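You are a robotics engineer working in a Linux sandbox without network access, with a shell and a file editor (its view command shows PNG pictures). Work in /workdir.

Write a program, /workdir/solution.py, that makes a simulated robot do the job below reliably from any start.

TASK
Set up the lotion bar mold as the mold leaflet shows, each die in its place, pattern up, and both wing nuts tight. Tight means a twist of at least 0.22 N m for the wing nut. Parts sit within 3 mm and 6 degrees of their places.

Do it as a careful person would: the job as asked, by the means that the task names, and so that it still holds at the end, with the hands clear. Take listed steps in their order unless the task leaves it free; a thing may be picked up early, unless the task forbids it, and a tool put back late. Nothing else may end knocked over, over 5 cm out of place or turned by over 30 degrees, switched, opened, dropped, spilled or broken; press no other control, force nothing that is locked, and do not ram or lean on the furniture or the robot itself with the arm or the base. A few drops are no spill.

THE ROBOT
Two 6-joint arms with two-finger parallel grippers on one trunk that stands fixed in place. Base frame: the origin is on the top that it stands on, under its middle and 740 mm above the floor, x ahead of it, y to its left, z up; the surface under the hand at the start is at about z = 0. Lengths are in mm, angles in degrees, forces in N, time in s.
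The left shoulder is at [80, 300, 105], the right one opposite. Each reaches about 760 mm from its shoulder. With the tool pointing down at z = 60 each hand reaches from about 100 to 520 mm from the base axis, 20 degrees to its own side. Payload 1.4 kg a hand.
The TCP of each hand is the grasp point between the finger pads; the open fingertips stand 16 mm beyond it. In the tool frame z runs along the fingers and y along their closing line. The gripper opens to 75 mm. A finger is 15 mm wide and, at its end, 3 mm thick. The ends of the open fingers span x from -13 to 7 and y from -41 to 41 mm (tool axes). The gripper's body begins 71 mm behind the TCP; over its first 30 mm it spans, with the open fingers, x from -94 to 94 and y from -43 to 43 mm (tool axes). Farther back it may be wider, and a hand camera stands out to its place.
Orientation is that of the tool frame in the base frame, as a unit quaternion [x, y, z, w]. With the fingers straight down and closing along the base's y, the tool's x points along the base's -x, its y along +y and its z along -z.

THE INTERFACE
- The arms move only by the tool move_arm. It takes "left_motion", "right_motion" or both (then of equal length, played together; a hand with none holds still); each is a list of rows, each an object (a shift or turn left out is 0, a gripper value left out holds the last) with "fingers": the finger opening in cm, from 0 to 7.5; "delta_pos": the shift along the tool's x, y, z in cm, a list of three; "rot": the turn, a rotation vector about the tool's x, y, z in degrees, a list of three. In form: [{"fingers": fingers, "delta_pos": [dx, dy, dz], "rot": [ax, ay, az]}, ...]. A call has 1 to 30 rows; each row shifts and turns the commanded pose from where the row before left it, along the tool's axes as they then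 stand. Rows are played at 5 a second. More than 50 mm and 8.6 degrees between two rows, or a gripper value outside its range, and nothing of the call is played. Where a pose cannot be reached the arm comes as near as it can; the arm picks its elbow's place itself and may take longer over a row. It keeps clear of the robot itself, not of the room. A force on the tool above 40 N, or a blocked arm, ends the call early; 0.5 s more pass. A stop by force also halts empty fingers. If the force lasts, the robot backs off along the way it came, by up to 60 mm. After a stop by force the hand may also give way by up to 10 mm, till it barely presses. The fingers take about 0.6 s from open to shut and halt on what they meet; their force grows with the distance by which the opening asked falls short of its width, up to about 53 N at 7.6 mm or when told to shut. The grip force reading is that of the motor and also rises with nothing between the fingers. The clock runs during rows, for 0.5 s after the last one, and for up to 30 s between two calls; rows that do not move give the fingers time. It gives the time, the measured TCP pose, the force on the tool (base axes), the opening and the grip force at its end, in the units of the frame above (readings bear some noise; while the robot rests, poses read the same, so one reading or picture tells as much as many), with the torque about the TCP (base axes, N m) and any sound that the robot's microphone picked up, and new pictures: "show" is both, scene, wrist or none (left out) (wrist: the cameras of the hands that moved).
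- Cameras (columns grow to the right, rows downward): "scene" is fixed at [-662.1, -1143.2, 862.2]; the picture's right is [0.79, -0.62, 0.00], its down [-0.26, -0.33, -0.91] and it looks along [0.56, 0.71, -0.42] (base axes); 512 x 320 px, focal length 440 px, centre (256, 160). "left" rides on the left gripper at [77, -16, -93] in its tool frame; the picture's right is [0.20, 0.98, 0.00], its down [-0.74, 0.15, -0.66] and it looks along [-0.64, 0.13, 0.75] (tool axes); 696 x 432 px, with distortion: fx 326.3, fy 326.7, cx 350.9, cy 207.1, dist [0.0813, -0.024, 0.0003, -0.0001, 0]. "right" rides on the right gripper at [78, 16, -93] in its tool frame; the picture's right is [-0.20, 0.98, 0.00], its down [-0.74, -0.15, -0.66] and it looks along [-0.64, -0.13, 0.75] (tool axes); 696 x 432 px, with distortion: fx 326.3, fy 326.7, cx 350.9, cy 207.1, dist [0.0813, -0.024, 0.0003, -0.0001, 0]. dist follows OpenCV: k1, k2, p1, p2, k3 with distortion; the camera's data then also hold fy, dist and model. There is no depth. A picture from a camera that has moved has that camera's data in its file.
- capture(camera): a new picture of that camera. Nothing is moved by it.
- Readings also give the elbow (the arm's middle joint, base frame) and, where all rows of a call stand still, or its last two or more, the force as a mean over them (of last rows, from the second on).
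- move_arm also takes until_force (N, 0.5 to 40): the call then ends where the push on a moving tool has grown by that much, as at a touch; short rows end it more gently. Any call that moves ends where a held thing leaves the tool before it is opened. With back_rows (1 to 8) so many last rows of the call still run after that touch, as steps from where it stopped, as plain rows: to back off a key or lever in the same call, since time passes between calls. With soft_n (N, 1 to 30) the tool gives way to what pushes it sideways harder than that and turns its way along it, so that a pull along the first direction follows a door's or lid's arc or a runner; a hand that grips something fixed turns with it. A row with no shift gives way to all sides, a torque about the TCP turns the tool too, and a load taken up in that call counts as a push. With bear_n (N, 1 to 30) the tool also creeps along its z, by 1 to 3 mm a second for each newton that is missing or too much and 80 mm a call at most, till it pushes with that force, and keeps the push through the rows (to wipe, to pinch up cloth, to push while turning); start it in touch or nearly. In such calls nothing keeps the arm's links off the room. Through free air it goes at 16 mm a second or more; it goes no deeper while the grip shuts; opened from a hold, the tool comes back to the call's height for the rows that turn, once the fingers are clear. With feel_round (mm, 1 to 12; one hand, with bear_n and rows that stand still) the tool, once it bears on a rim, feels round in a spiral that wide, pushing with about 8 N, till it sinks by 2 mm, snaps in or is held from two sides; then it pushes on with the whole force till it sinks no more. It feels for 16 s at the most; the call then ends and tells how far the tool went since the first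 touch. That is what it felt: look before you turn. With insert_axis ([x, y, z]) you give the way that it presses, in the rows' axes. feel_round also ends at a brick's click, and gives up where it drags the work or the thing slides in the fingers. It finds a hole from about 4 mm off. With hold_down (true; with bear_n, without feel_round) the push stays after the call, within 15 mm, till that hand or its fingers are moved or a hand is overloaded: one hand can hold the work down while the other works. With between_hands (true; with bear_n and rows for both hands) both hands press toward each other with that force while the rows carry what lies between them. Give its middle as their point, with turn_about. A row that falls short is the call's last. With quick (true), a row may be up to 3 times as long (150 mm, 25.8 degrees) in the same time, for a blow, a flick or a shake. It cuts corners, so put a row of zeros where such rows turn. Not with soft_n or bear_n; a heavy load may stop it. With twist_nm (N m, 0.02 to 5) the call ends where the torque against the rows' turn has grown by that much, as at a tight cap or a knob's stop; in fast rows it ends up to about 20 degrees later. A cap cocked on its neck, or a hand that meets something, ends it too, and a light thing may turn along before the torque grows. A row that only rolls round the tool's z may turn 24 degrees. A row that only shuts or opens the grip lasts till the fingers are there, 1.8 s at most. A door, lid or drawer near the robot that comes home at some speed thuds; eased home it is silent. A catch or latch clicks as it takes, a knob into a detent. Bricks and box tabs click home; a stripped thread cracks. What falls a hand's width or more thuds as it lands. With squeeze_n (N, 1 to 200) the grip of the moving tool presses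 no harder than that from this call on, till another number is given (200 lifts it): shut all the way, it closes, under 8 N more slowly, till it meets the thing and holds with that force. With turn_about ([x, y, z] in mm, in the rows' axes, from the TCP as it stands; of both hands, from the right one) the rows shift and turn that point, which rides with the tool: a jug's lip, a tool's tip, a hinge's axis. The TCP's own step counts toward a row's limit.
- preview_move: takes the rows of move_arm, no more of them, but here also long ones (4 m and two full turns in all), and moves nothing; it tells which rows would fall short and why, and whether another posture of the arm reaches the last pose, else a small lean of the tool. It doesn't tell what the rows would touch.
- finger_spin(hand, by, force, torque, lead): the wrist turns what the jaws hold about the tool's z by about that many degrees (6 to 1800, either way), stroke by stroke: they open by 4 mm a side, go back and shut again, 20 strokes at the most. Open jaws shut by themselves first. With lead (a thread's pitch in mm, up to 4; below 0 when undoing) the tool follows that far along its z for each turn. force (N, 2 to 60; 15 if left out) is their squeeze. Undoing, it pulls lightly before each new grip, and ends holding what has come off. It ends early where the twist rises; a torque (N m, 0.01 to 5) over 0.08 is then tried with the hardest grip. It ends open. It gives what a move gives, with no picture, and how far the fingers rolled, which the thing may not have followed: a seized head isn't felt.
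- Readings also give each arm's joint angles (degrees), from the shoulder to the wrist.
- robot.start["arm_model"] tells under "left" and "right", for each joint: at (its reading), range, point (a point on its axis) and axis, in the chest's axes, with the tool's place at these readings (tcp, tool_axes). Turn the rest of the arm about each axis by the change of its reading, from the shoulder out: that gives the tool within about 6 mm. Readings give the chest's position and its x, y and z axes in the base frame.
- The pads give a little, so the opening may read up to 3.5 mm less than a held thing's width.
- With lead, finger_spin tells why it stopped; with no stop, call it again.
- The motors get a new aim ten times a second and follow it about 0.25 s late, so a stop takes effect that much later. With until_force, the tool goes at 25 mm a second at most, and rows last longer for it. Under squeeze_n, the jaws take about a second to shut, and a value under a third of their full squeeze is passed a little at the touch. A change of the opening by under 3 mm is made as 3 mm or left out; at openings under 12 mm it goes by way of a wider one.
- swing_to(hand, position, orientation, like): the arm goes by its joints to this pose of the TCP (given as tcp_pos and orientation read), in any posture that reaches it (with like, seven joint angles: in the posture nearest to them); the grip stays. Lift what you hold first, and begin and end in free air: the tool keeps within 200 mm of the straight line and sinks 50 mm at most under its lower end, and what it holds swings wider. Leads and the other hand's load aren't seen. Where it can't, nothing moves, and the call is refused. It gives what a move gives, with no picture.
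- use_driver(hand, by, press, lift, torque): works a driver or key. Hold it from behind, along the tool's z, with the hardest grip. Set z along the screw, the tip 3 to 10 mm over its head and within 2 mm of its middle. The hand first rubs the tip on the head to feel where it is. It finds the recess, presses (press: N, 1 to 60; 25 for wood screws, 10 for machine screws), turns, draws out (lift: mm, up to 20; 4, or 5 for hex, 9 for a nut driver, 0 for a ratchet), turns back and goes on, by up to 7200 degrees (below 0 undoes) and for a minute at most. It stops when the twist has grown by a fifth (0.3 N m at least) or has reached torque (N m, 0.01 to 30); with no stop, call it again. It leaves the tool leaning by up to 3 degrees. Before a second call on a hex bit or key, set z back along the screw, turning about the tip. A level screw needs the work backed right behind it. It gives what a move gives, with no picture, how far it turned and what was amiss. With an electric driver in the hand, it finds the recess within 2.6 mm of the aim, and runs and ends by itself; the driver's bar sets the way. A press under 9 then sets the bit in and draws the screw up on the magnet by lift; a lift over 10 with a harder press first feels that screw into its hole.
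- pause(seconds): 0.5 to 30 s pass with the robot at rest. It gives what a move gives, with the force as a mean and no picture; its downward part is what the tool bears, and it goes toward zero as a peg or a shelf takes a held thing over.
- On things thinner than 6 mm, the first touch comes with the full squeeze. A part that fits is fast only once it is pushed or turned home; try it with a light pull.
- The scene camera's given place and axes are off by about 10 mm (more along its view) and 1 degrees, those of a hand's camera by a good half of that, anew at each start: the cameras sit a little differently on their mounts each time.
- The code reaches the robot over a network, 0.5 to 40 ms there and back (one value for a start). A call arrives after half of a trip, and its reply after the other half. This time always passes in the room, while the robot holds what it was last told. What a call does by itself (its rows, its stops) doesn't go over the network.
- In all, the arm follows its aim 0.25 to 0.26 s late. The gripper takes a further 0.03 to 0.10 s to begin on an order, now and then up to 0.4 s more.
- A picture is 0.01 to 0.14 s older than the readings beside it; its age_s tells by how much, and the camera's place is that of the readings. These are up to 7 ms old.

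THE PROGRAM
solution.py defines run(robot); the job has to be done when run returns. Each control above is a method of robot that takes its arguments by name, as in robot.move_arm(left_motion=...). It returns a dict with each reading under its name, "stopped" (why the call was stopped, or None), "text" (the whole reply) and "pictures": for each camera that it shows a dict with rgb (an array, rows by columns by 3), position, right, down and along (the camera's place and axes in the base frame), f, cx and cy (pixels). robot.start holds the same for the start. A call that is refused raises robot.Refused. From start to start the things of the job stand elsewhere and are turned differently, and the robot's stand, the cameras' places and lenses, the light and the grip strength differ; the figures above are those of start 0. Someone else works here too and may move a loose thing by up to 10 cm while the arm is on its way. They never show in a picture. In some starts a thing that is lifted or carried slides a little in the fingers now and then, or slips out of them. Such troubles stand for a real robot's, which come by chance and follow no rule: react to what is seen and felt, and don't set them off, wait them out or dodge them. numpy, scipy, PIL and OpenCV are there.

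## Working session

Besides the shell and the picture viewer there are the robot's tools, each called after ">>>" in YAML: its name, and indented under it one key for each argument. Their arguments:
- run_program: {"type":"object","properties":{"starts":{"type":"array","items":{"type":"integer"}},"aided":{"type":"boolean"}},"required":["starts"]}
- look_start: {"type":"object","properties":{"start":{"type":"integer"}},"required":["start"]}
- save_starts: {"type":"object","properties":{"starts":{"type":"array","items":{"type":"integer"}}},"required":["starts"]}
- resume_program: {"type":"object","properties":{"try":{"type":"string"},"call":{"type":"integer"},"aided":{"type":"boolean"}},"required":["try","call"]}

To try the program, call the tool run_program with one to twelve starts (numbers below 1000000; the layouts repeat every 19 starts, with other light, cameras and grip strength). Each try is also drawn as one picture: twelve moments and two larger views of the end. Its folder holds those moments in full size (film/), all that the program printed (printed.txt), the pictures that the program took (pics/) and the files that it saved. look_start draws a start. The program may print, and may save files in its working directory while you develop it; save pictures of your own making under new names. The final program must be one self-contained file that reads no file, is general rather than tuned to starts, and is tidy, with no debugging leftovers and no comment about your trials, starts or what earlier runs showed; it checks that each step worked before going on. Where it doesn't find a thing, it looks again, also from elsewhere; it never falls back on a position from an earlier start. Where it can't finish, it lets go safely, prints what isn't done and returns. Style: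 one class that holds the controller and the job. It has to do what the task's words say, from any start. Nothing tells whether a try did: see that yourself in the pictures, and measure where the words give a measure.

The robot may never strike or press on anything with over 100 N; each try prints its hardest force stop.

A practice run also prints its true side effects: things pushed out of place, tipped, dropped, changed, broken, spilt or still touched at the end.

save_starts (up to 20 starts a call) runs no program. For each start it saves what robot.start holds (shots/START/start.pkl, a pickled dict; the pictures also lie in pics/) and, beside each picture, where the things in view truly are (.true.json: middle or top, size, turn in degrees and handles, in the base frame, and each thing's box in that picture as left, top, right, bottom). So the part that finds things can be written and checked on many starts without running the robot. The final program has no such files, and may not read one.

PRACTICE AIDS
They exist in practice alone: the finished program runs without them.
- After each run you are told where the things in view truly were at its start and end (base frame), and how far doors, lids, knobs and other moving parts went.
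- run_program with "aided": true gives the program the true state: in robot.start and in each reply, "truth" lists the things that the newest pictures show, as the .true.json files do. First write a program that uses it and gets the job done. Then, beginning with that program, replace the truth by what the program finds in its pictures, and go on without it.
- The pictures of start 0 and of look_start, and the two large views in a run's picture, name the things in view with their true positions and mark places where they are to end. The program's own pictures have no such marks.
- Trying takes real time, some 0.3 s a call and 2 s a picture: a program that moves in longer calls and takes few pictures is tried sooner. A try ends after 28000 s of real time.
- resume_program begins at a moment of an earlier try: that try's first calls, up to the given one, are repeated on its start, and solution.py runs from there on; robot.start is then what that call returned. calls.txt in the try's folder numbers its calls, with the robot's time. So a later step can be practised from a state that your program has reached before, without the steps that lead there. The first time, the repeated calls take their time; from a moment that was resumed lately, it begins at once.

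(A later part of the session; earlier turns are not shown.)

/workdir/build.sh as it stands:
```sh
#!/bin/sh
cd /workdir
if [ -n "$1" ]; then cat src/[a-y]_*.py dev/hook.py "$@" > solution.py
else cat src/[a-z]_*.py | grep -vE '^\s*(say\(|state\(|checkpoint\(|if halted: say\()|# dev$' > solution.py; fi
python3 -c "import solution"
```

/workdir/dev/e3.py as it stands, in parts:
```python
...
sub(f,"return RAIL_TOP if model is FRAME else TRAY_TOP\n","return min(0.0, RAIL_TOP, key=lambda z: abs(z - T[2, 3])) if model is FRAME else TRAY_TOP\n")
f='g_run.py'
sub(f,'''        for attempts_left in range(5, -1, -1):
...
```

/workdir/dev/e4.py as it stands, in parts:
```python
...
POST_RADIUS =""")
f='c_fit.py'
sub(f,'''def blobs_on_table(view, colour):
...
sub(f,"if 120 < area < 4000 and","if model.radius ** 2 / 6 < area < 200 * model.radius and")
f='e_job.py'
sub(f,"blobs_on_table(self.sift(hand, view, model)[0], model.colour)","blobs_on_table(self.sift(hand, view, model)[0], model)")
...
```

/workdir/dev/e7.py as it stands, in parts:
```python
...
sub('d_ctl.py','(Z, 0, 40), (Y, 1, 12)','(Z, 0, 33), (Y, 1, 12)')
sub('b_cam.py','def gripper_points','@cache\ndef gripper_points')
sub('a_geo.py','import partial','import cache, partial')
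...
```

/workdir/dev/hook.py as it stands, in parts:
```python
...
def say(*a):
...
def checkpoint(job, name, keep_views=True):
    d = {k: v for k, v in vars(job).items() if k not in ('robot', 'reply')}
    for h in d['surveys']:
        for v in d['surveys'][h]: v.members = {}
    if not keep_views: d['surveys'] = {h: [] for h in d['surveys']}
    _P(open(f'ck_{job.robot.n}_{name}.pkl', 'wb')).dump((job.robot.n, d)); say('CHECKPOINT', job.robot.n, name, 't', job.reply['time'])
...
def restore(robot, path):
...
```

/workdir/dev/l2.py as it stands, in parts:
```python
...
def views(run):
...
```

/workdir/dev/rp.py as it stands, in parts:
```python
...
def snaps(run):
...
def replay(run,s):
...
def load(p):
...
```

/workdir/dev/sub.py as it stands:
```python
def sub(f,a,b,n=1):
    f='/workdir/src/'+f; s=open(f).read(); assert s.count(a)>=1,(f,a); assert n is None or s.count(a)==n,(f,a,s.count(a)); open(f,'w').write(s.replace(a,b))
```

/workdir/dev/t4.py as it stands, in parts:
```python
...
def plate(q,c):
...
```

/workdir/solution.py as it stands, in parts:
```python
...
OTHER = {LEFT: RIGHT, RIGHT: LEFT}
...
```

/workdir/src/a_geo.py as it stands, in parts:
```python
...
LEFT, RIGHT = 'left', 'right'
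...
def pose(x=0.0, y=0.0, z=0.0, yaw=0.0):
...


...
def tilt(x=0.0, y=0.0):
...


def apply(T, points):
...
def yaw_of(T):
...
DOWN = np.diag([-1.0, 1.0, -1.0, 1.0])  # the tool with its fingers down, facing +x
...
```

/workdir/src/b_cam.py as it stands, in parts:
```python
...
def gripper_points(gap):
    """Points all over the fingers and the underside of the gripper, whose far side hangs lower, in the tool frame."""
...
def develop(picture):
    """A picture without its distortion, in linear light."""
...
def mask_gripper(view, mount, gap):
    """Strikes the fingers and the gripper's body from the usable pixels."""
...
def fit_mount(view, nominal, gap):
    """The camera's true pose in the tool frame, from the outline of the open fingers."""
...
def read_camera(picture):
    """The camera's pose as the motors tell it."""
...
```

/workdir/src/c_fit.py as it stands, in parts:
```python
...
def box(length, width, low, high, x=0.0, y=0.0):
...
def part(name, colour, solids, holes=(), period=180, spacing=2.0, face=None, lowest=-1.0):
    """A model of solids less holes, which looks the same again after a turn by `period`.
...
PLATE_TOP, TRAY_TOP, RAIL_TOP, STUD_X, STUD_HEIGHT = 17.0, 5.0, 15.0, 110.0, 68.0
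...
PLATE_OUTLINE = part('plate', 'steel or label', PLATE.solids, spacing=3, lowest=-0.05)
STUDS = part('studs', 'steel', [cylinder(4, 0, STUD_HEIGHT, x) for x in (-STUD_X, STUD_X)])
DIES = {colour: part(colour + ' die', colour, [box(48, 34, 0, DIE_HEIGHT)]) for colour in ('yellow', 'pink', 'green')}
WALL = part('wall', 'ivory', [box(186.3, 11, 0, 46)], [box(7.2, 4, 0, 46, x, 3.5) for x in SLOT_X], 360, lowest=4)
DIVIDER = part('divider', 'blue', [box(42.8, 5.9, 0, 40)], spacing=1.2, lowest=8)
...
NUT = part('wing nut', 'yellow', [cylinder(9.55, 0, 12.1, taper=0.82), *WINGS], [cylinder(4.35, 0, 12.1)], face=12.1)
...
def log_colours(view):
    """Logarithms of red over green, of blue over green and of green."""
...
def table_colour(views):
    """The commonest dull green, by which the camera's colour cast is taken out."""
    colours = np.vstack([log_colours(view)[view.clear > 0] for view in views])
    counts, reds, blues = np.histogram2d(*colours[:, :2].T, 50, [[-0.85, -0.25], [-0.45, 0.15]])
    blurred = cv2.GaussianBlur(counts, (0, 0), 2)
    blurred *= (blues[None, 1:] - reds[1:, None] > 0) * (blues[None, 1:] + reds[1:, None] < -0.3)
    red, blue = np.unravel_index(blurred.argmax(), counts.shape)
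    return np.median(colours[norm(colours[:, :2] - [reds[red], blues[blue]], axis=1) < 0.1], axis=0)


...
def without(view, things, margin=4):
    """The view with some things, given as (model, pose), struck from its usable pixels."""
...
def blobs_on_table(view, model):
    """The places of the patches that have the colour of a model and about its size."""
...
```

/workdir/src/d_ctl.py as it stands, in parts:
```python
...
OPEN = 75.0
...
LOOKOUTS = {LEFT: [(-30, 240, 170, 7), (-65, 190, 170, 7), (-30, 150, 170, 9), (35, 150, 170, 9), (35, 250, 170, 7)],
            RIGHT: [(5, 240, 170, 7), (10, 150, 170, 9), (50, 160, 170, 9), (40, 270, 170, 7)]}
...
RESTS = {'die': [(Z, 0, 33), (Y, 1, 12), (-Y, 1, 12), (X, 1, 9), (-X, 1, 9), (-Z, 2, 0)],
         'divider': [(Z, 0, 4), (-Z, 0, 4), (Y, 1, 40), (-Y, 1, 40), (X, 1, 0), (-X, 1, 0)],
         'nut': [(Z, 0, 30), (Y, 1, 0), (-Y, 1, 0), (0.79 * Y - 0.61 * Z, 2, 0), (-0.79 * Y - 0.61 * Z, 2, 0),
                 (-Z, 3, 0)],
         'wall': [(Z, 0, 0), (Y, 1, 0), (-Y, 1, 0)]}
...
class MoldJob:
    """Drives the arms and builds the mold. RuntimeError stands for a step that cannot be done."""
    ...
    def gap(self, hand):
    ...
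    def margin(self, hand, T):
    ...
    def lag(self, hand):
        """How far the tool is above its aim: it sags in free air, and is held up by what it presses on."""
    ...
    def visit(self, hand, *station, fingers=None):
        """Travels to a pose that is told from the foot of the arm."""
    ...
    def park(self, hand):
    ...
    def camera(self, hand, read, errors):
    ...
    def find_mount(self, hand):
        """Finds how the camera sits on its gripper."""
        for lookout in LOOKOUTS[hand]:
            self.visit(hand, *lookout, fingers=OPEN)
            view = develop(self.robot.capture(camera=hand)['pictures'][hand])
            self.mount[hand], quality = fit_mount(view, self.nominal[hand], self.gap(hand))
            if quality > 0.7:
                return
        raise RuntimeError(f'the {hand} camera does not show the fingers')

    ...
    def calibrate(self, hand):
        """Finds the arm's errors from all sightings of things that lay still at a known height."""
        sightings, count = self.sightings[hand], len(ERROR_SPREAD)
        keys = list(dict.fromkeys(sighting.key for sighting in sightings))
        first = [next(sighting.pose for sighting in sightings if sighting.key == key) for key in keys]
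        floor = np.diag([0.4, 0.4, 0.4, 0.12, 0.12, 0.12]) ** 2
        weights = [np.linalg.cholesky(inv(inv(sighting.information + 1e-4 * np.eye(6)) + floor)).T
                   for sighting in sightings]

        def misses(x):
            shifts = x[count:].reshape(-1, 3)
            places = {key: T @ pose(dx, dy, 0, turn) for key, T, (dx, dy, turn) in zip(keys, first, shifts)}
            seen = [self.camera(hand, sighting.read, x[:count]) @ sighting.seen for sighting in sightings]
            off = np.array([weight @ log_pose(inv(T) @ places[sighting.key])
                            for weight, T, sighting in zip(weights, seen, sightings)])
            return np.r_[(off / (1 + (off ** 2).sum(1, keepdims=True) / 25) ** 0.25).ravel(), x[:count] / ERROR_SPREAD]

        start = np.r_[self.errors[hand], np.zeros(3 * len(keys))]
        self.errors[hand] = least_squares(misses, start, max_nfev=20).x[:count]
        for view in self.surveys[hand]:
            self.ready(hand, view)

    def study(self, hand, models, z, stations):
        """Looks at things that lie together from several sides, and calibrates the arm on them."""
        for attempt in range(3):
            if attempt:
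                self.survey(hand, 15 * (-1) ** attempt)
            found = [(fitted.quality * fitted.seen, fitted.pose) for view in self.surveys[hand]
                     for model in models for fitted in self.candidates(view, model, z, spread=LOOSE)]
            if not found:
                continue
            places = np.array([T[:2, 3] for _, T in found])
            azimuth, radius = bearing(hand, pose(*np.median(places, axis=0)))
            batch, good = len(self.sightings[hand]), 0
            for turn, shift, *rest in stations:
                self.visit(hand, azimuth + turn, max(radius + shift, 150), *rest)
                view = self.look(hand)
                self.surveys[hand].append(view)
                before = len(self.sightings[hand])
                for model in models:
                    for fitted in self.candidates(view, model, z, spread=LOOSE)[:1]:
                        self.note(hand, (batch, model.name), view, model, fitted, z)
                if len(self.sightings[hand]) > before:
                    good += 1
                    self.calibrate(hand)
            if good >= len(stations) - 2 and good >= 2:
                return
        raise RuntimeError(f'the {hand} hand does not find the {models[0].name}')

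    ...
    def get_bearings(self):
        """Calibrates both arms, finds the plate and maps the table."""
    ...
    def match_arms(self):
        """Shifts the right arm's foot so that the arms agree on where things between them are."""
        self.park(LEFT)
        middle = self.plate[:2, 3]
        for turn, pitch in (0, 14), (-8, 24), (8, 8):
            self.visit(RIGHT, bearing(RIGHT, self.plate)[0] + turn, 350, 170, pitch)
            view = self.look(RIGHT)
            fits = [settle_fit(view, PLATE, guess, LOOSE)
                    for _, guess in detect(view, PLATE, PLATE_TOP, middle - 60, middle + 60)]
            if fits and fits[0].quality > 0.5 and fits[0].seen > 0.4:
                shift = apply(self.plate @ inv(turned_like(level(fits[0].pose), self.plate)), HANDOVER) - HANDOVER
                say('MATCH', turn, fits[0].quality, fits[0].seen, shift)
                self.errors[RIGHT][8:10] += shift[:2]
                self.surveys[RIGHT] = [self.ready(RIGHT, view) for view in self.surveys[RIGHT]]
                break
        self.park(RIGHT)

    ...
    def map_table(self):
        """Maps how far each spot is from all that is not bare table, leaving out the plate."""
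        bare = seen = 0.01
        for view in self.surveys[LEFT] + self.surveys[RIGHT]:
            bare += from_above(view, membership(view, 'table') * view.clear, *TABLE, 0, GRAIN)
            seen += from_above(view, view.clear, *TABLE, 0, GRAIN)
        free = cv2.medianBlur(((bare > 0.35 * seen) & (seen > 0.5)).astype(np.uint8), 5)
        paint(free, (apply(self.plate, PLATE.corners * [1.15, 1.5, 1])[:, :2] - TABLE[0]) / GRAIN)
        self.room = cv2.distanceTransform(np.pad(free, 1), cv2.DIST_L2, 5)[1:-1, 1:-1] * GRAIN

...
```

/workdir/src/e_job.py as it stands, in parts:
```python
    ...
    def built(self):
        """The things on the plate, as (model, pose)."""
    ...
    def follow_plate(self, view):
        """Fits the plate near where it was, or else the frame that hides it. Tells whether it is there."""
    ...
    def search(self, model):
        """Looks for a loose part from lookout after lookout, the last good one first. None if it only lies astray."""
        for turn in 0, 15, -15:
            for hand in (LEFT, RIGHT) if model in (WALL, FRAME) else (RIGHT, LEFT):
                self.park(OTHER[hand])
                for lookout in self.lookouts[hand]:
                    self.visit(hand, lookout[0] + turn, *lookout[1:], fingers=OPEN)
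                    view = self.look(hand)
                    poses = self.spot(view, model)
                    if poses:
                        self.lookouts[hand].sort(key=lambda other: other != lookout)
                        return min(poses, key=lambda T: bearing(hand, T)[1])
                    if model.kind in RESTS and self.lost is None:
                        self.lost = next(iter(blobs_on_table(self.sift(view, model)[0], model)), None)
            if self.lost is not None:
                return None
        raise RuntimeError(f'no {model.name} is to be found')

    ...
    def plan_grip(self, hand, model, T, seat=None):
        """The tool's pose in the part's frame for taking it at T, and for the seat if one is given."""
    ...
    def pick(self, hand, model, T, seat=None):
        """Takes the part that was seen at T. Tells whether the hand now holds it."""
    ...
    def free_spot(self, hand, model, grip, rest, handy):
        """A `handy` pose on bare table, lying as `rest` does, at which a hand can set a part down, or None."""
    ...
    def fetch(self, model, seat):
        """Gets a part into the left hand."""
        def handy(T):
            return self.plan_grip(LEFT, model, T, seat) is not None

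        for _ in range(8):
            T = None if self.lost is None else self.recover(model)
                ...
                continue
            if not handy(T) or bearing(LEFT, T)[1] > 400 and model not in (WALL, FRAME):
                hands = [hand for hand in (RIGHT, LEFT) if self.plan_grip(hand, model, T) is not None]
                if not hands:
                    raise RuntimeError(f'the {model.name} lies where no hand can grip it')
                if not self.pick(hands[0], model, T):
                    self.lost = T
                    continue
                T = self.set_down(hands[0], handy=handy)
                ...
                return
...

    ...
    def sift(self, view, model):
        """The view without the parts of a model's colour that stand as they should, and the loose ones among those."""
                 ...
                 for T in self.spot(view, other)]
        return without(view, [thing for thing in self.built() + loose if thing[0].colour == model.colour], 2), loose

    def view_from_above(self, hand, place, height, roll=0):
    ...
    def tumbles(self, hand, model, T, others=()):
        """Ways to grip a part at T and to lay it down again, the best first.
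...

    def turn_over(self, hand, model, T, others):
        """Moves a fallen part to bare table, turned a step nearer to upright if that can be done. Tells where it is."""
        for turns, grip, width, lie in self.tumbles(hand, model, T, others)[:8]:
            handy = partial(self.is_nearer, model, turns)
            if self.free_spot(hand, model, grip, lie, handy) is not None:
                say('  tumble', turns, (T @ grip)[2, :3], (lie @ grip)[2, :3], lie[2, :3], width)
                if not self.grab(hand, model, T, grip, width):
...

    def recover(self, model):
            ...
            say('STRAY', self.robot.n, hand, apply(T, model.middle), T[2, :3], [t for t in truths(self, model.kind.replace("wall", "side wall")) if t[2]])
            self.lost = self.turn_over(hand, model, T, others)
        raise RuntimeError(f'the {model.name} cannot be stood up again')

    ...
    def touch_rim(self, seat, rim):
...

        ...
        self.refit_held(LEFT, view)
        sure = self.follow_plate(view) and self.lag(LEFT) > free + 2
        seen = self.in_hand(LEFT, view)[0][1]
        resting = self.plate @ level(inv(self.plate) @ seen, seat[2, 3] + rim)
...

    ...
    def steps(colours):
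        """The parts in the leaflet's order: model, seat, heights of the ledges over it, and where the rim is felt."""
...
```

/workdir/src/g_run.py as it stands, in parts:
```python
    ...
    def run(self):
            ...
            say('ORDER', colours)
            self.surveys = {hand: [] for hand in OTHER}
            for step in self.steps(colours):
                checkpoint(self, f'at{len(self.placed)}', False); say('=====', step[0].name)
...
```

```bash
cd /workdir && awk '/TROUBLE 395/{print;exit} {print}' runs/045_start53/dev.txt | tail -32 | cut -c1-170; sed -n '/TROUBLE 395/,/seated/p' runs/045_start53/dev.txt | grep -v "   plate\|   held" | cut -c1-170 | head -20; echo; echo ==== 59; awk '/TROUBLE 395/{print;exit} {print}' runs/045_start59/dev.txt | sed -n '/===== green/,$p' | grep -v "   plate\|   held" | cut -c1-170 | tail -34;  sed -n '/TROUBLE 395/,/seated/p' runs/045_start59/dev.txt | cut -c1-170 | head -30
```

```text
   held  0.94 0.94 [ 0.27 -0.13 -0.85 -0.28  0.07 -0.06] 10.4
CHECKPOINT 353 got4 t 528.0
   held  0.96 1.0 [-0.01 -0.   -0.51  0.18 -0.19  0.1 ] 10.4
   plate 1.0 1.0 0.17 [ 0.   -0.6  -0.23  0.15 -0.13 -0.01] plate
  miss [ 4.11  2.86 28.25 -0.26 -0.31  0.41] True
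   held  0.9 0.87 [ 0.08 -0.05 -0.28  0.01 -0.04 -0.02] 10.4
   plate 1.0 1.0 0.07 [ 0.    0.62  0.34 -0.02  0.12  0.23] plate
  miss [ 0.22  3.93  8.37 -0.01 -0.29 -0.14] True
   held  0.96 0.94 [ 0.09 -0.09 -0.46 -0.05 -0.35  0.  ] 10.4
   plate 0.96 1.0 0.07 [-0.   -0.76 -0.01 -0.    0.    0.01] plate
  trim [ 0.21 -0.   -1.05  0.2  -0.45  0.03] 18.4 6.9 True 0.9277777777777778
   held  0.94 0.81 [ 0.04 -0.06 -0.46 -0.02 -0.24  0.05] 10.4
   plate 0.96 1.0 0.07 [ 0.    0.47  0.01  0.   -0.    0.07] plate
   held  0.89 1.0 [ 0.24 -0.14 -0.22  0.57  0.43 -0.07] 10.4
   plate 1.0 1.0 0.08 [-0.   -0.01 -0.   -0.    0.   -0.05] plate
  tap [0 0] [-3.15 -0.67  1.08 -0.45  1.03 -0.08] 2.8 1.1
   held  0.88 0.87 [-0.21  0.02  0.87 -0.07  0.13 -0.34] 10.4
   plate 1.0 1.0 0.07 [ 0.   -0.03 -0.   -0.    0.   -0.23] plate
  slid [-0.53  0.33  2.62 -0.15  0.62  0.56] [-0.5, 1.5, 4.9]
   held  0.89 0.87 [-0.09 -0.01  0.33 -0.03  0.   -0.06] 10.4
   plate 1.0 1.0 0.07 [ 0.   -0.26 -0.   -0.   -0.    0.05] plate
  home [-1.15  0.55  1.75 -0.1   0.65  0.64] [1.9, -0.9, 14.5] 5.0
   held  0.9 0.8 [-0.07  0.02  0.15  0.05 -0.15  0.03] 10.4
   plate 0.96 1.0 0.07 [ 0.   -0.18  0.    0.    0.   -0.  ] plate
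  home [-0.47  0.6   1.47  0.02  0.58  0.62] [1.0, -0.8, 17.6] 5.8
   plate 1.0 1.0 0.29 [-1.13  0.31  0.03 -0.03 -0.1   0.03] plate
  seated 0.94 1.0 [-2.66 -0.19  3.4   0.19  1.62  0.19]
lowered -0.7 n 391 pos [368.87 176.24  53.09] lag [-0.02  0.07  2.24 -0.1   0.11 -0.02] F [0.  0.6 0.6] M [ 0.    0.03 -0.06] gap 34.8 0.0 
grabbed n 393 pos [368.79 176.25  52.68] lag [-0.06  0.    2.65  0.01 -0.09 -0.02] F [-0.1 -0.2 -1.6] M [0.01 0.01 0.01] gap 10.4 49.9 
   held sought
   held fresh 0.78 0.83 [-0.15  0.34 -1.49  0.04  3.69 -1.19] 10.4
TROUBLE 395 the wall does not sit in its place
TROUBLE 395 the wall does not sit in its place
CHECKPOINT 399 got4 t 582.3
  miss [-1.    3.06 29.23  0.48 -0.92 -0.24] True
  miss [ 1.83  3.57 10.2   0.27 -0.89 -0.23] True
  trim [-1.77  0.28  1.6   0.02  1.73 -0.18] 13.0 6.4 True 0.8711340206185567
  tap [0 0] [ 0.86  0.44  1.26  0.77 -0.69 -0.27] 0.2 4.4
  slid [-1.09  0.1   5.85  0.44 -3.63 -0.68] [0.7, -0.7, 3.6]
  home [-0.84  0.1   1.97  0.16 -2.63 -0.78] [-0.7, -4.6, 16.0] 7.0
  home [-0.76  0.07  0.74 -0.12 -2.45 -0.75] [-1.2, -4.8, 16.8] 6.0
  seated 0.96 1.0 [ 1.08 -0.29 -0.79  0.35  0.49 -0.25]

==== 59
   pocket [0, np.float32(0.12636672)]
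   spot green die 0.95 1.0 [ 257.91 -118.43    4.47] [ 257.87 -118.49    4.58] 74.5
   pocket [0, np.float32(0.16750748)]
at part n 296 pos [ 257.91 -118.7    23.87] lag [ 0.19 -0.1   0.13  0.03  0.02 -0.15] F [-1.  -0.2  0. ] M [-0.04  0.03  0.  ] gap 55.9 0.0 
gripped n 297 pos [ 259.05 -119.03   23.97] lag [ 0.2  -1.28  0.03  0.04  0.02  0.01] F [-0.1  0.9 -0.5] M [ 0.   -0.01  0.01] gap 33.9 51.8 
   footprint 48 0.02669935
lowered 5.4 n 312 pos [194.38  -9.24  18.96] lag [-0.09  0.51 -0.27  0.04 -0.29 -0.16] F [ 1.7  3.2 15.5] M [ 0.44  0.17 -0.01] gap 33.9 51.6 
   spot green die 1.0 1.0 [195.19  -6.48  -0.8 ] [195.19  -6.46  -0.74] 86.1
   pocket [0, np.float32(0.10106353)]
at part n 326 pos [193.8   -5.64  18.59] lag [ 0.72 -1.45  0.41 -0.22  0.08  0.08] F [ 1.2 -3.3 -0.9] M [ 0.01  0.05 -0.03] gap 55.9 0.0 
gripped n 327 pos [193.89  -5.94  18.89] lag [ 0.43 -1.33  0.11 -0.06  0.07 -0.09] F [ 0.5  1.  -0.7] M [-0.03 -0.01  0.  ] gap 33.7 52.2 
CHECKPOINT 330 got2 t 508.9
  miss [ 6.09  6.06 22.61  0.18 -0.1   0.14] True
  miss [-0.46  4.53  9.64  0.36 -0.21  0.2 ] True
  trim [ 1.59  0.59  3.63 -0.67  0.64  0.09] 1.2 2.1 True 0.7222222222222222
  tap [0 0] [-0.83  0.16  3.07  0.18 -0.04  0.03] 3.1 10.2
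  tap [0 0] [-0.85  0.17  3.17  0.1   0.09 -0.01] 3.2 4.8
  tap [0.6 0. ] [-0.78  0.21  3.31 -0.5   0.14 -0.05] 3.5 9.2
  tap [-0.51  0.47] [0.66 0.79 7.29 0.07 0.36 0.25] 7.5 13.8
  tap [ 0.07 -0.78] [ 2.34 -0.74  7.46 -0.17  0.06 -0.02] 7.5 16.3
  tap [0.54 0.7 ] [ 0.32 -1.19  7.54 -0.22 -0.04 -0.22] 7.6 11.5
  tap [-0.96 -0.17] [ 0.3   0.09  7.34  0.26 -0.    0.11] 7.4 12.3
  tap [ 0.9  -0.57] [-0.9   0.06  2.98  0.45 -0.09 -0.13] 3.1 4.2
  tap [-0.3   1.12] [-0.78  0.07  3.   -0.04 -0.28 -0.26] 3.1 9.7
  tap [-0.58 -1.11] [-0.77  0.05  3.14 -0.09  0.11 -0.15] 3.2 11.2
  tap [1.26 0.46] [-0.75  0.08  3.06  0.08  0.1  -0.07] 3.1 7.6
  tap [-1.33  0.55] [-0.68  0.03  3.07  0.1   0.15 -0.13] 3.2 8.2
  tap [ 0.65 -1.39] [ 0.75 -0.97  7.34 -0.48  0.24  0.46] 7.6 13.0
  tap [0.49 1.55] [ 1.65 -0.08  7.42 -0.19 -0.26  0.36] 7.6 16.0
  tap [-1.49 -0.86] [ 2.4   0.68  7.46  0.12 -0.18  0.27] 7.6 14.3
  tap [ 1.77 -0.39] [-0.91 -0.    2.95  0.36 -0.25 -0.31] 3.2 9.9
  tap [-1.1   1.56] [-0.82 -0.07  2.93  0.33 -0.24 -0.39] 3.1 8.4
  tap [-0.26 -1.98] [ 0.24  1.2   7.43 -0.08  0.28  0.14] 7.6 15.5
TROUBLE 395 the green die does not go into its place
TROUBLE 395 the green die does not go into its place
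   plate 1.0 1.0 0.55 [-0.1  -0.03  0.08  0.01 -0.05  0.05] plate
CHECKPOINT 398 got2 t 579.3
   held  0.96 1.0 [-0.08  0.06  0.09  0.03 -0.15  0.01] 33.7
   plate 0.98 0.87 0.36 [ 0.88 -1.27  0.04  0.02  0.14  0.29] plate
  miss [ 3.59  4.55 24.39  0.12 -0.34  0.16] True
   held  1.0 1.0 [ 0.06 -0.11 -0.07 -0.05  0.09 -0.07] 33.7
   plate 1.0 1.0 0.36 [-1.74 -0.15  0.08  0.02  0.05 -0.29] plate
  miss [ 1.68  3.17  7.02  0.18  0.05 -0.1 ] True
   held  1.0 1.0 [ 0.09 -0.01 -0.13 -0.04  0.14  0.  ] 33.7
   plate 1.0 1.0 0.36 [-0.11  0.16 -0.81  0.    0.04  0.02] plate
  trim [ 0.8   0.2   1.13 -0.06 -0.35 -0.09] 10.5 5.7 True 0.9577464788732394
   held  0.99 0.98 [ 0.03 -0.05 -0.05 -0.06 -0.03 -0.07] 33.7
   plate 1.0 1.0 0.36 [ 0.03 -0.18  0.91 -0.02 -0.08  0.05] plate
   held  0.92 1.0 [ 0.03  0.13 -0.06 -0.07  0.13  0.1 ] 33.7
   plate 1.0 1.0 0.35 [ 0.34  0.16 -0.13  0.03  0.03 -0.05] plate
  tap [0 0] [-0.8   0.2   1.82  0.    0.17  0.11] 1.9 0.1
   held  0.94 1.0 [-0.1   0.16  0.11  0.06 -0.08  0.12] 33.7
   plate 1.0 1.0 0.35 [ 0.15 -0.06 -0.11 -0.02  0.    0.01] plate
  home [-0.75  0.5   0.41  0.02  0.12 -0.01] [1.3, 0.7, 4.6] 3.5
   plate 1.0 1.0 0.39 [-0.12 -0.    0.35  0.07 -0.04  0.09] plate
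  seated 1.0 1.0 [ 0.53  0.07  0.08 -0.6  -0.98  0.03]
```

```bash
cd /workdir && cat dev/rp.py dev/tr.py
```

```text
import glob,os
os.chdir('/workdir/dev')
exec(''.join(open(f).read() for f in sorted(glob.glob('/workdir/src/[a-y]_*.py')))+open('hook.py').read())
from dv import *
def snaps(run):
    out=[]
    with open(f'/workdir/runs/{run}/snap.pk','rb') as f:
        while True:
            try: out.append(_U(f).load())
            except EOFError: return out
_L={}
def replay(run,s):
    n,h,d=s
    if run not in _L: _L.clear(); _L[run]={x['n']:x for x in logs(run) if x['call']=='capture'}
    job=MoldJob.__new__(MoldJob); vars(job).update(d); job.held=dict(job.held); job.lost=None; upgrade(job); rep=dec(_L[run][n])
    job.robot=SimpleNamespace(capture=lambda camera:rep,n=n,truth=rep.get('truth',[])); return job,h,job.look(h)
def show(v,fits=(),sc=1,models=(),g=.42):
    im=cv2.resize((255*np.clip(v.light,0,1)**g).astype(np.uint8),None,fx=sc,fy=sc,interpolation=cv2.INTER_CUBIC)
    def dot(a,c):
        x,y=np.round((a+.5)*sc-.5).astype(int)
        if x>=0 and y>=0: im[y:y+2,x:x+2]=c
    for m,T in models:
        S=inv(v.camera)@T
        for a in project(v,apply(S,outline(m,inv(S)[:3,3])[0])): dot(a,(255,0,255))
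    for f in fits:
        if hasattr(f,'dbg'):
            for a,s,e in zip(*f.dbg): dot(a,(0,0,255) if s<=0 else (0,255,0) if abs(e)<.5 else (255,255,0) if abs(e)<1 else (255,0,0))
    return im
def crop(im,v,T,sc,w,h,at=(0,0,0)):
    u=(project(v,apply(inv(v.camera)@T,at))*sc).astype(int); return cv2.copyMakeBorder(im,h,h,w,w,0)[u[1]:u[1]+2*h,u[0]:u[0]+2*w]
FITS=[]
_fit=fit
def fit(*a,**k):
    r=_fit(*a,**k); FITS.append(r); return r
def load(p):
    job=MoldJob.__new__(MoldJob); job.lost=None; vars(job).update(_U(open(glob.glob('/workdir/runs/'+p)[0],'rb')).load()[1]); upgrade(job); return job
# truth trace: tr.py run name n0 n1
from rp import *
run,name,a,b=sys.argv[1],sys.argv[2],int(sys.argv[3]),int(sys.argv[4]); last=None;P=None
for d in logs(run):
    for t in d.get('truth',[]):
        if t['name']=='mold plate': P=pose(*t['centre'][:2],17,t['yaw']); pt=t['tilt']
    if a<=d['n']<=b and d['call']!='capture':
        h='right' if 'right_motion' in d['kw'] else 'left'
        ts=[(apply(inv(P),t['centre']).round(1).tolist(),wrap(t['yaw']-yaw_of(P)).round(),t['tilt'],t['foot_top_z']) for t in d.get('truth',[]) if name in t['name'] and norm(np.subtract(t['centre'],d[h+'_tcp_pos']))<float(sys.argv[5] if len(sys.argv)>5 else 130)]
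        print(d['n'],h[0],d[h+'_tcp_pos'],'F',d[h+'_contact_force'],'g',d[h+'_finger_gap'],'P',P[:2,3],round(yaw_of(P)),str(ts).replace('np.float64',''),(d['stopped'] or '')[-60:] and 'STOP')
```

```bash
cd /workdir && grep -h "  trim" runs/04[15]_*/dev.txt | sed 's/[][]/ /g' | awk '{printf "%s %s %s %.2f\n",$4,$9,$10,$11}' | sort -k2 -n | head -14 | tr '\n' ';'; echo; grep -h "  trim" runs/04[15]_*/dev.txt | sed 's/[][]/ /g' | awk '{printf "%s %s %s %.2f\n",$4,$9,$10,$11}' | sort -k4 -n | head -14 | tr '\n' ';'; echo; cd dev; cat > m1.py <<'E'
from rp import *
job=load('045_start55/ck_834_at11.pkl')
print(job.plate[:3,3])
for x,y in (107,56),(90,30),(80,-60),(100,0),(70,80),(60,120):
  for m in NUT,DIVIDER,DIES['pink']:
    r=[]
    for yaw in range(0,180,20):
        T=pose(x,y,0,yaw)
        a=''.join(h[0] for h in (LEFT,RIGHT) if job.plan_grip(h,m,T) is not None)
        b=''.join(h[0].upper() for h in (LEFT,RIGHT) if job.tumbles(h,m,T))
        r.append((a+b).ljust(4,'.'))
    print(x,y,m.kind.ljust(8),' '.join(r))
T=pose(107,56,0,62)
for h in LEFT,RIGHT:
  for flip in 0,180:
    for pitch in range(-30,31,15):
        g=pose(0,0,18,flip)@DOWN@tilt(y=pitch); print(h,flip,pitch,round(job.margin(h,T@g)),round(norm(apply(T@g,gripper_points(40))[:,:2],axis=1).min()),end=' | ')
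    print()
E
python3 m1.py
```

```text
7.89 0.4 False 0.74;4.82 1.3 False 0.91;5.59 1.7 False 0.29;3.63 2.1 True 0.72;2.17 2.6 True 0.85;1.37 2.7 True 0.96;1.72 3.0 True 0.97;2.67 3.3 True 1.00;1.18 3.4 True 0.99;1.7 3.4 True 0.90;1.8 3.4 True 0.84;2.33 3.4 True 0.99;2.05 3.5 True 0.93;2.06 3.5 True 0.97;
5.59 1.7 False 0.29;3.63 2.1 True 0.72;7.89 0.4 False 0.74;1.09 3.9 True 0.76;0.92 4.6 True 0.77;0.94 5.4 True 0.78;1.1 4.3 True 0.78;0.95 4.5 True 0.79;0.42 5.3 True 0.84;0.73 4.8 True 0.84;0.74 4.0 True 0.84;0.86 4.3 True 0.84;1.21 4.4 True 0.84;1.8 3.4 True 0.84;
[375.86 217.19  17.  ]
107 56 nut      lrLR lrLR lLR. lLR. L... lrLR lrLR lrLR lrL.
107 56 divider  lrLR lLR. lLR. lLR. LR.. lrLR lrLR lrLR lrLR
107 56 die      lrLR lrLR lLR. lLR. L... lrLR lrLR lrLR lrL.
90 30 nut      .... .... .... .... .... .... .... .... ....
90 30 divider  .... LR.. L... .... .... L... L... .... ....
90 30 die      .... .... .... .... .... .... .... .... ....
80 -60 nut      .... .... .... lrLR .... .... .... rLR. ....
80 -60 divider  .... .... R... lrLR .... .... R... LR.. LR..
80 -60 die      .... .... .... lrLR .... .... .... rLR. ....
100 0 nut      lrLR .... .... .... lrLR lrLR .... .... ....
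100 0 divider  LR.. L... .... .... lrLR lrLR .... .... R...
100 0 die      lrLR .... .... .... lrLR lrLR .... .... ....
70 80 nut      .... .... lLR. LR.. .... .... lrLR lrLR lrLR
70 80 divider  .... L... lLR. LR.. .... .... lrLR lrLR lrLR
70 80 die      .... .... lLR. LR.. .... .... lrLR lrLR lrLR
60 120 nut      lrLR lLR. lLR. lLR. lLR. lLR. lrLR lrLR lrLR
60 120 divider  lrLR lLR. lLR. lLR. lLR. lLR. lrLR lrLR lrLR
60 120 die      lrLR lLR. lLR. lLR. lLR. lLR. lrLR lrLR lrLR
left 0 -30 -29 20 | left 0 -15 -20 20 | left 0 0 -12 21 | left 0 15 -4 34 | left 0 30 3 57 | 
left 180 -30 33 41 | left 180 -15 43 25 | left 180 0 39 20 | left 180 15 27 20 | left 180 30 15 20 | 
right 0 -30 53 20 | right 0 -15 46 20 | right 0 0 26 21 | right 0 15 5 34 | right 0 30 -21 57 | 
right 180 -30 -49 41 | right 180 -15 -46 25 | right 180 0 -43 20 | right 180 15 -40 20 | right 180 30 -39 20 | 
```

```bash
cd /workdir && cat > dev/x7.py <<'E'
@guarded
def run(robot):
    import resource
    print('rss at start', resource.getrusage(resource.RUSAGE_SELF).ru_maxrss//1024)
    job=MoldJob(robot); job.get_bearings()
    print('peak MB', resource.getrusage(resource.RUSAGE_SELF).ru_maxrss//1024, job.plate[:3,3], yaw_of(job.plate), job.errors[LEFT])
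E
./build.sh dev/x7.py; sed -n '/^    def look/,/^    def camera/p;/^    def survey/,/^    @staticmethod/p' src/d_ctl.py
```

```text
    def look(self, hand):
        """Takes a picture with a hand's camera and makes a view of it."""
        picture = self.robot.capture(camera=hand)['pictures'][hand]
        view = develop(picture)
        view.read = read_camera(picture) @ inv(self.nominal[hand])
        mask_gripper(view, self.mount[hand], self.gap(hand))
        if hand in self.cast:
            self.ready(hand, view)
        return view

    def ready(self, hand, view):
        """Gives a view its camera's pose and its colours, by the calibration as it stands."""
        view.camera = self.camera(hand, view.read, self.errors[hand])
        if not hasattr(view, 'colours'):
            view.colours = (log_colours(view) - self.cast[hand]).astype(np.float32)
        return view

    def camera(self, hand, read, errors):
    def survey(self, hand, turn=0):
        """Looks over this hand's side of the table, from lookouts that are turned by `turn`."""
        views = []
        for azimuth, *rest in LOOKOUTS[hand]:
            self.visit(hand, azimuth + turn, *rest, fingers=OPEN)
            views.append(self.look(hand))
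        self.cast.setdefault(hand, table_colour(views))
        self.surveys[hand] = [self.ready(hand, view) for view in views]

    @staticmethod
```

>>> run_program:
  starts: [51]
  aided: true

```text
start 51: the program ran to its end; ended at 113 s after 65 calls; force stops 0; side effects: none; picture: runs/046_start51/film.png
truly, at the start (base frame, mm): mold plate middle [342.0, 95.0, 43.0], turned -39.0 degrees; honeycomb die middle [249.0, -224.0, 12.0], turned -86.0 degrees; flower die middle [255.0, -312.0, 12.0], turned -86.0 degrees; leaf die middle [243.0, -137.0, 12.0], turned -86.0 degrees; grooved side wall middle [247.0, 435.0, 28.0], turned -75.0 degrees; grooved side wall middle [315.0, 453.0, 28.0], turned -75.0 degrees; divider middle [402.0, -115.0, 25.0], turned -86.0 degrees; divider middle [407.0, -181.0, 25.0], turned -86.0 degrees; divider middle [411.0, -246.0, 25.0], turned -86.0 degrees; divider middle [416.0, -312.0, 25.0], turned -86.0 degrees; clamp frame middle [402.0, 475.0, 19.0], turned -75.0 degrees; wing nut middle [321.0, -169.0, 16.0], turned -86.0 degrees; wing nut middle [327.0, -269.0, 16.0], turned -86.0 degrees; mold die tray middle [329.0, -219.0, 7.0], turned -86.0 degrees; mold wall tray middle [329.0, 456.0, 8.0], turned -75.0 degrees; mold leaflet middle [623.0, 322.0, 133.0], turned -88.0 degrees
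truly, at the end (base frame, mm): mold plate middle [342.0, 95.0, 43.0], turned -39.0 degrees; honeycomb die middle [249.0, -224.0, 12.0], turned -86.0 degrees; flower die middle [255.0, -312.0, 12.0], turned -86.0 degrees; leaf die middle [243.0, -137.0, 12.0], turned -86.0 degrees; grooved side wall middle [247.0, 435.0, 28.0], turned -75.0 degrees; grooved side wall middle [315.0, 453.0, 28.0], turned -75.0 degrees; divider middle [402.0, -115.0, 25.0], turned -86.0 degrees; divider middle [407.0, -181.0, 25.0], turned -86.0 degrees; divider middle [411.0, -246.0, 25.0], turned -86.0 degrees; divider middle [416.0, -312.0, 25.0], turned -86.0 degrees; clamp frame middle [402.0, 475.0, 19.0], turned -75.0 degrees; wing nut middle [321.0, -169.0, 16.0], turned -86.0 degrees; wing nut middle [327.0, -269.0, 16.0], turned -86.0 degrees; mold die tray middle [329.0, -219.0, 7.0], turned -86.0 degrees; mold wall tray middle [329.0, 456.0, 8.0], turned -75.0 degrees; mold leaflet middle [623.0, 322.0, 133.0], turned -88.0 degrees
rss at start 99
peak MB 427 [336.06  93.55  17.  ] -38.89977968708032 [-0.    0.7  -0.15  1.56  0.02  1.45 -0.4  -0.01 -0.    0.   -0.1   0.07 -0.45 -0.59  0.16 -0.12 -0.15 -0.23 -0.2 ]
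```

```bash
cd /workdir/dev && python3 - <<'E'
from sub import sub
B,C,D,E_,F,G='b_cam.py','c_fit.py','d_ctl.py','e_job.py','f_nut.py','g_run.py'
sub(D,'''    def look(self, hand):
        """Takes a picture with a hand's camera and makes a view of it."""
        picture = self.robot.capture(camera=hand)['pictures'][hand]
        view = develop(picture)
        view.read = read_camera(picture) @ inv(self.nominal[hand])
        mask_gripper(view, self.mount[hand], self.gap(hand))
        if hand in self.cast:
            self.ready(hand, view)
        return view

    def ready(self, hand, view):
        """Gives a view its camera's pose and its colours, by the calibration as it stands."""
        view.camera = self.camera(hand, view.read, self.errors[hand])
        if not hasattr(view, 'colours'):
            view.colours = (log_colours(view) - self.cast[hand]).astype(np.float32)
        return view
''','''    def shoot(self, hand):
        """A picture from a hand's camera, with the opening of the fingers in it."""
        return self.robot.capture(camera=hand)['pictures'][hand], self.gap(hand)

    def view_of(self, hand, picture, gap):
        """The picture with its camera's pose and its true colours, by the calibration as it stands."""
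        view = develop(picture)
        mask_gripper(view, self.mount[hand], gap)
        view.read = read_camera(picture) @ inv(self.nominal[hand])
        view.camera = self.camera(hand, view.read, self.errors[hand])
        view.colours = (log_colours(view) - self.cast.get(hand, 0)).astype(np.float32)
        return view

    def look(self, hand):
        return self.view_of(hand, *self.shoot(hand))

    def surveyed(self, *hands):
        """The views that these hands have had of the table, one at a time."""
        return (self.view_of(hand, *shot) for hand in hands for shot in self.surveys[hand])
''')
sub(D,'''        views = []
        for azimuth, *rest in LOOKOUTS[hand]:
            self.visit(hand, azimuth + turn, *rest, fingers=OPEN)
            views.append(self.look(hand))
        self.cast.setdefault(hand, table_colour(views))
        self.surveys[hand] = [self.ready(hand, view) for view in views]
''','''        self.surveys[hand] = []
        for azimuth, *rest in LOOKOUTS[hand]:
            self.visit(hand, azimuth + turn, *rest, fingers=OPEN)
            self.surveys[hand].append(self.shoot(hand))
        if hand not in self.cast:
            self.cast[hand] = table_colour(self.surveyed(hand))
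''')
sub(D,'''            view = develop(self.robot.capture(camera=hand)['pictures'][hand])
            self.mount[hand], quality = fit_mount(view, self.nominal[hand], self.gap(hand))
''','''            picture, gap = self.shoot(hand)
            self.mount[hand], quality = fit_mount(develop(picture), self.nominal[hand], gap)
''')
sub(D,'''        for view in self.surveys[hand]:
            self.ready(hand, view)
''','')
sub(D,'for view in self.surveys[hand]\n','for view in self.surveyed(hand)\n')
sub(D,'''                view = self.look(hand)
                self.surveys[hand].append(view)
                before = len(self.sightings[hand])
''','''                self.surveys[hand].append(self.shoot(hand))
                view, before = self.view_of(hand, *self.surveys[hand][-1]), len(self.sightings[hand])
''')
sub(D,'''                self.surveys[RIGHT] = [self.ready(RIGHT, view) for view in self.surveys[RIGHT]]
''','')
sub(D,'for view in self.surveys[LEFT] + self.surveys[RIGHT]:','for view in self.surveyed(LEFT, RIGHT):')
sub(G,'''            self.surveys = {hand: [] for hand in OTHER}
''','')
sub(C,'''np.vstack([log_colours(view)[view.clear > 0] for view in views])''','''np.vstack([view.colours[view.clear > 0][::3] for view in views])''')
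# stray parts
sub(C,'''STUDS = part(''','''PLATE_BODY = part('plate', 'steel', [box(259.1, 99.4, -PLATE_TOP, 0)])
STUDS = part(''')
sub(E_,'''        return without(view, [thing for thing in self.built() + loose if thing[0].colour == model.colour], 2), loose
''','''        alike = [thing for thing in self.built() + loose if thing[0].colour == model.colour]
        if model is WALL:  # steel can look like ivory
            alike += [(PLATE_BODY, self.plate), (STUDS, self.plate)]
        return without(view, alike, 2), loose
''')
sub(E_,'''        """Looks for a loose part from lookout after lookout, the last good one first. None if it only lies astray."""
        for turn in 0, 15, -15:
''','''        """Looks for a loose part from lookout after lookout, the last good one first. None if it only lies astray."""
        for turn in 0, 15, -15:
            strays = []
''')
sub(E_,'''                    if model.kind in RESTS and self.lost is None:
                        self.lost = next(iter(blobs_on_table(self.sift(view, model)[0], model)), None)
            if self.lost is not None:
                return None
''','''                    if model.kind in RESTS and not strays:
                        strays = blobs_on_table(self.sift(view, model)[0], model)
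            if strays:
                self.lost = strays[0]
                return None
''')
sub(E_,'''                hands = [hand for hand in (RIGHT, LEFT) if self.plan_grip(hand, model, T) is not None]
                if not hands:
                    raise RuntimeError(f'the {model.name} lies where no hand can grip it')
                if not self.pick(hands[0], model, T):
''','''                hands = [hand for hand in (RIGHT, LEFT) if self.plan_grip(hand, model, T) is not None]
                if not hands:
                    self.lost = self.turn_over((LEFT, RIGHT), model, T)
                    continue
                if not self.pick(hands[0], model, T):
''')
sub(E_,'''    def turn_over(self, hand, model, T, others):
        """Moves a fallen part to bare table, turned a step nearer to upright if that can be done. Tells where it is."""
        for turns, grip, width, lie in self.tumbles(hand, model, T, others)[:8]:
            handy = partial(self.is_nearer, model, turns)
            if self.free_spot(hand, model, grip, lie, handy) is not None:
''','''    def turn_over(self, hands, model, T, others=()):
        """Moves a stray part to bare table, turned a step nearer to upright if that can be done. Tells where it is."""
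        ways = ((hand, *way) for hand in hands if model.kind in RESTS for way in self.tumbles(hand, model, T, others)[:8])
        for hand, turns, grip, width, lie in ways:
            handy = partial(self.is_nearer, model, turns)
            if self.free_spot(hand, model, grip, lie, handy) is not None:
                self.park(OTHER[hand])
''')
sub(E_,'self.lost = self.turn_over(hand, model, T, others)','self.lost = self.turn_over((hand, OTHER[hand]), model, T, others)')
sub(E_,'self.follow_plate(view) and self.lag(LEFT) > free + 2\n','self.follow_plate(view) and self.lag(LEFT) > free + 2.4\n')
s=open('hook.py').read()
s=s.replace("""    for h in d['surveys']:
        for v in d['surveys'][h]: v.members = {}
""","")
open('hook.py','w').write(s)
E
cd /workdir && ./build.sh; awk 'length>120 {print FNR": "$0}' solution.py; sed -n '/^def table_colour/,/^def membership/p' solution.py; cd dev; cat > m2.py <<'E'
from rp import *
import rp
rp.say=lambda *a:None
for run,lo,hi in ('045_start65',270,325),('045_start56',300,390):
    for s in snaps(run):
        if lo<=s[0]<=hi and not s[2]['held'][s[1]]:
            job,h,v=replay(run,s); v2,loose=job.sift(v,WALL)
            old=without(v,[t for t in job.built()+loose if t[0] is WALL],2)
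            print(run,s[0],len(loose),'old',[b[:2,3].round() for b in blobs_on_table(old,WALL)],'new',[b[:2,3].round() for b in blobs_on_table(v2,WALL)])
E
python3 m2.py
```

```text
1500:         ways = ((hand, *way) for hand in hands if model.kind in RESTS for way in self.tumbles(hand, model, T, others)[:8])
def table_colour(views):
    """The commonest dull green, by which the camera's colour cast is taken out."""
    colours = np.vstack([view.colours[view.clear > 0][::3] for view in views])
    counts, reds, blues = np.histogram2d(*colours[:, :2].T, 50, [[-0.85, -0.25], [-0.45, 0.15]])
    blurred = cv2.GaussianBlur(counts, (0, 0), 2)
    blurred *= (blues[None, 1:] - reds[1:, None] > 0) * (blues[None, 1:] + reds[1:, None] < -0.3)
    red, blue = np.unravel_index(blurred.argmax(), counts.shape)
    return np.median(colours[norm(colours[:, :2] - [reds[red], blues[blue]], axis=1) < 0.1], axis=0)


def membership(view, colour):
045_start65 273 0 old [] new []
045_start65 276 0 old [array([337., 209.])] new []
045_start65 278 0 old [array([334., 179.])] new []
045_start65 280 1 old [array([337., 201.])] new []
045_start65 283 2 old [] new []
045_start65 315 0 old [array([285., 158.])] new []
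045_start65 318 0 old [array([352., 223.])] new []
045_start65 320 0 old [] new []
045_start65 322 0 old [array([362., 234.])] new []
045_start65 324 0 old [array([357., 256.])] new []
045_start56 312 0 old [array([299.,  85.])] new []
045_start56 340 1 old [array([267.,  62.]), array([351., 109.])] new []
045_start56 343 0 old [array([306., 107.]), array([342., 363.])] new [array([342., 363.])]
045_start56 345 0 old [array([399., 167.])] new []
045_start56 347 1 old [array([275., 388.]), array([398., 161.])] new [array([275., 388.])]
045_start56 350 2 old [] new []
045_start56 380 0 old [array([280., 107.])] new []
045_start56 383 0 old [array([260.,  50.]), array([393., 135.])] new []
045_start56 385 0 old [array([257.,  67.])] new []
045_start56 387 0 old [array([394., 136.])] new []
045_start56 389 1 old [array([238.,  66.]), array([370., 123.])] new []
```

```bash
cd /workdir/dev && python3 - <<'E'
from sub import sub
sub('e_job.py','''        ways = ((hand, *way) for hand in hands if model.kind in RESTS for way in self.tumbles(hand, model, T, others)[:8])
''','''        ways = ((hand, *way) for hand in hands if model.kind in RESTS
                for way in self.tumbles(hand, model, T, others)[:8])
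''')
E
cat > x8.py <<'E'
@guarded
def run(robot):
    job=restore(robot,'045_start55/ck_834_at11.pkl')
    pg=job.plan_grip
    job.plan_grip=lambda hand,model,T,seat=None: None if norm(T[:2,3])<135 else pg(hand,model,T,seat)
    step=job.steps(('yellow','pink','green'))[11]
    job.fetch(step[0],step[1]); say('FETCHED',robot.n)
    import resource; say('MB',resource.getrusage(resource.RUSAGE_SELF).ru_maxrss//1024)
E
cd .. && ./build.sh dev/x8.py
```

```text
(no output)
```

>>> resume_program:
  try: "045_start55"
  call: 834
  aided: true

```text
start 55: the program ran to its end; ended at 1256 s after 57 calls; force stops 0; side effects: mold nut1 is still touched; picture: runs/047_start55/film.png
truly, at the start (base frame, mm): mold plate middle [358.0, 201.0, 43.0], turned -64.0 degrees; honeycomb die middle [243.0, -110.0, 12.0], turned -91.0 degrees; flower die middle [243.0, -198.0, 12.0], turned -91.0 degrees; leaf die middle [244.0, -22.0, 12.0], turned -91.0 degrees; grooved side wall middle [219.0, 577.0, 28.0], turned -105.0 degrees; grooved side wall middle [287.0, 559.0, 28.0], turned -105.0 degrees; divider middle [404.0, -12.0, 25.0], turned -91.0 degrees; divider middle [404.0, -78.0, 25.0], turned -91.0 degrees; divider middle [403.0, -144.0, 25.0], turned -91.0 degrees; divider middle [403.0, -210.0, 25.0], turned -91.0 degrees; clamp frame middle [374.0, 535.0, 19.0], turned -105.0 degrees; wing nut middle [319.0, -61.0, 16.0], turned -91.0 degrees; wing nut middle [318.0, -161.0, 16.0], turned -91.0 degrees; mold die tray middle [323.0, -111.0, 7.0], turned -91.0 degrees; mold leaflet middle [615.0, 459.0, 133.0], turned -88.0 degrees; mold wall tray middle [301.0, 555.0, 8.0], turned -105.0 degrees
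truly, at the end (base frame, mm): mold plate middle [387.0, 222.0, 43.0], turned -106.0 degrees; honeycomb die middle [403.0, 276.0, 24.0], turned 74.0 degrees; flower die middle [387.0, 222.0, 24.0], turned 74.0 degrees; leaf die middle [372.0, 168.0, 24.0], turned -106.0 degrees; grooved side wall middle [365.0, 229.0, 34.0], turned -106.0 degrees; grooved side wall middle [410.0, 216.0, 34.0], turned 74.0 degrees; divider middle [379.0, 196.0, 37.0], turned 74.0 degrees; divider middle [394.0, 250.0, 37.0], turned 74.0 degrees; divider middle [364.0, 142.0, 37.0], turned 74.0 degrees; clamp frame middle [387.0, 223.0, 61.0], turned -106.0 degrees; wing nut middle [418.0, 328.0, 78.0], turned 77.0 degrees; wing nut middle [233.0, 176.0, 30.0], turned -128.0 degrees; mold die tray middle [324.0, -111.0, 7.0], turned -91.0 degrees; mold wall tray middle [301.0, 555.0, 8.0], turned -105.0 degrees; stick leaflet middle [637.0, -20.0, 133.0], turned -90.0 degrees
```

```bash
cd /workdir && cut -c1-200 runs/047_start55/dev.txt | head -40
```

```text
   spot wing nut 0.99 1.0 [112.09  54.12   3.1 ] [112.45  57.62   0.25] 61.4
  tumble 0 [ 0.  0. -1.] [ 0.  0. -1.] [0. 0. 1.] 41
lowered 0.8 n 857 pos [112.66  57.74  25.47] lag [-0.13  0.21  1.13  0.4  -0.14  0.15] F [ 1.1 -0.5  0.4] M [ 0.    0.04 -0.04] gap 54.9 0.0 
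grabbed n 859 pos [112.58  57.65  25.1 ] lag [-0.1   0.09  1.5   0.08  0.05  0.15] F [ 1.2 -1.8 -0.2] M [-0.01  0.01  0.01] gap 39.6 50.8 
   held fresh 0.98 0.97 [ 0.44  0.29 -0.69 -0.49  0.21  0.64] 39.6
   held  0.95 0.97 [ 0.11  0.01 -0.17 -0.16  0.23  0.19] 39.6
   footprint 78 0.0
lowered 3.1 n 873 pos [226.15 169.38  24.34] lag [-1.29  0.23  2.26 -0.18 -0.07 -0.  ] F [ 1.1 -1.5 10.3] M [-0.07  0.01  0.03] gap 39.6 50.9 
   spot wing nut 0.87 1.0 [223.16 172.6    1.23] [223.63 172.33   0.01] 51.1
   spot wing nut 0.86 1.0 [225.88 170.04   0.68] [226.08 170.36   0.08] 51.3
at part n 887 pos [226.32 170.94  18.19] lag [-0.6   0.18 -0.19  0.01 -0.13 -0.12] F [-1.7  0.2 -0.5] M [ 0.03  0.02 -0.02] gap 39.6 0.0 
gripped n 888 pos [226.72 170.46  18.29] lag [-0.47 -0.44 -0.29  0.   -0.14 -0.12] F [-1.4  0.4 -0.1] M [-0.01  0.02 -0.02] gap 16.8 50.5 
   held fresh 0.95 0.92 [ 1.39  0.01  0.19 -0.03  0.1   0.29] 16.8
   held  0.97 1.0 [ 0.01  0.06  0.02  0.    0.07 -0.04] 16.8
FETCHED 891
MB 180
```

```bash
cd /workdir && cat > dev/x1.py <<'E'
@guarded
def run(robot):
    MoldJob(robot).run()
    import resource; say('MB',resource.getrusage(resource.RUSAGE_SELF).ru_maxrss//1024)
E
./build.sh dev/x1.py; rm -rf runs/0[0-2]*/log.pk runs/0[0-2]*/pics; du -sh runs
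```

```text
10G	runs
```

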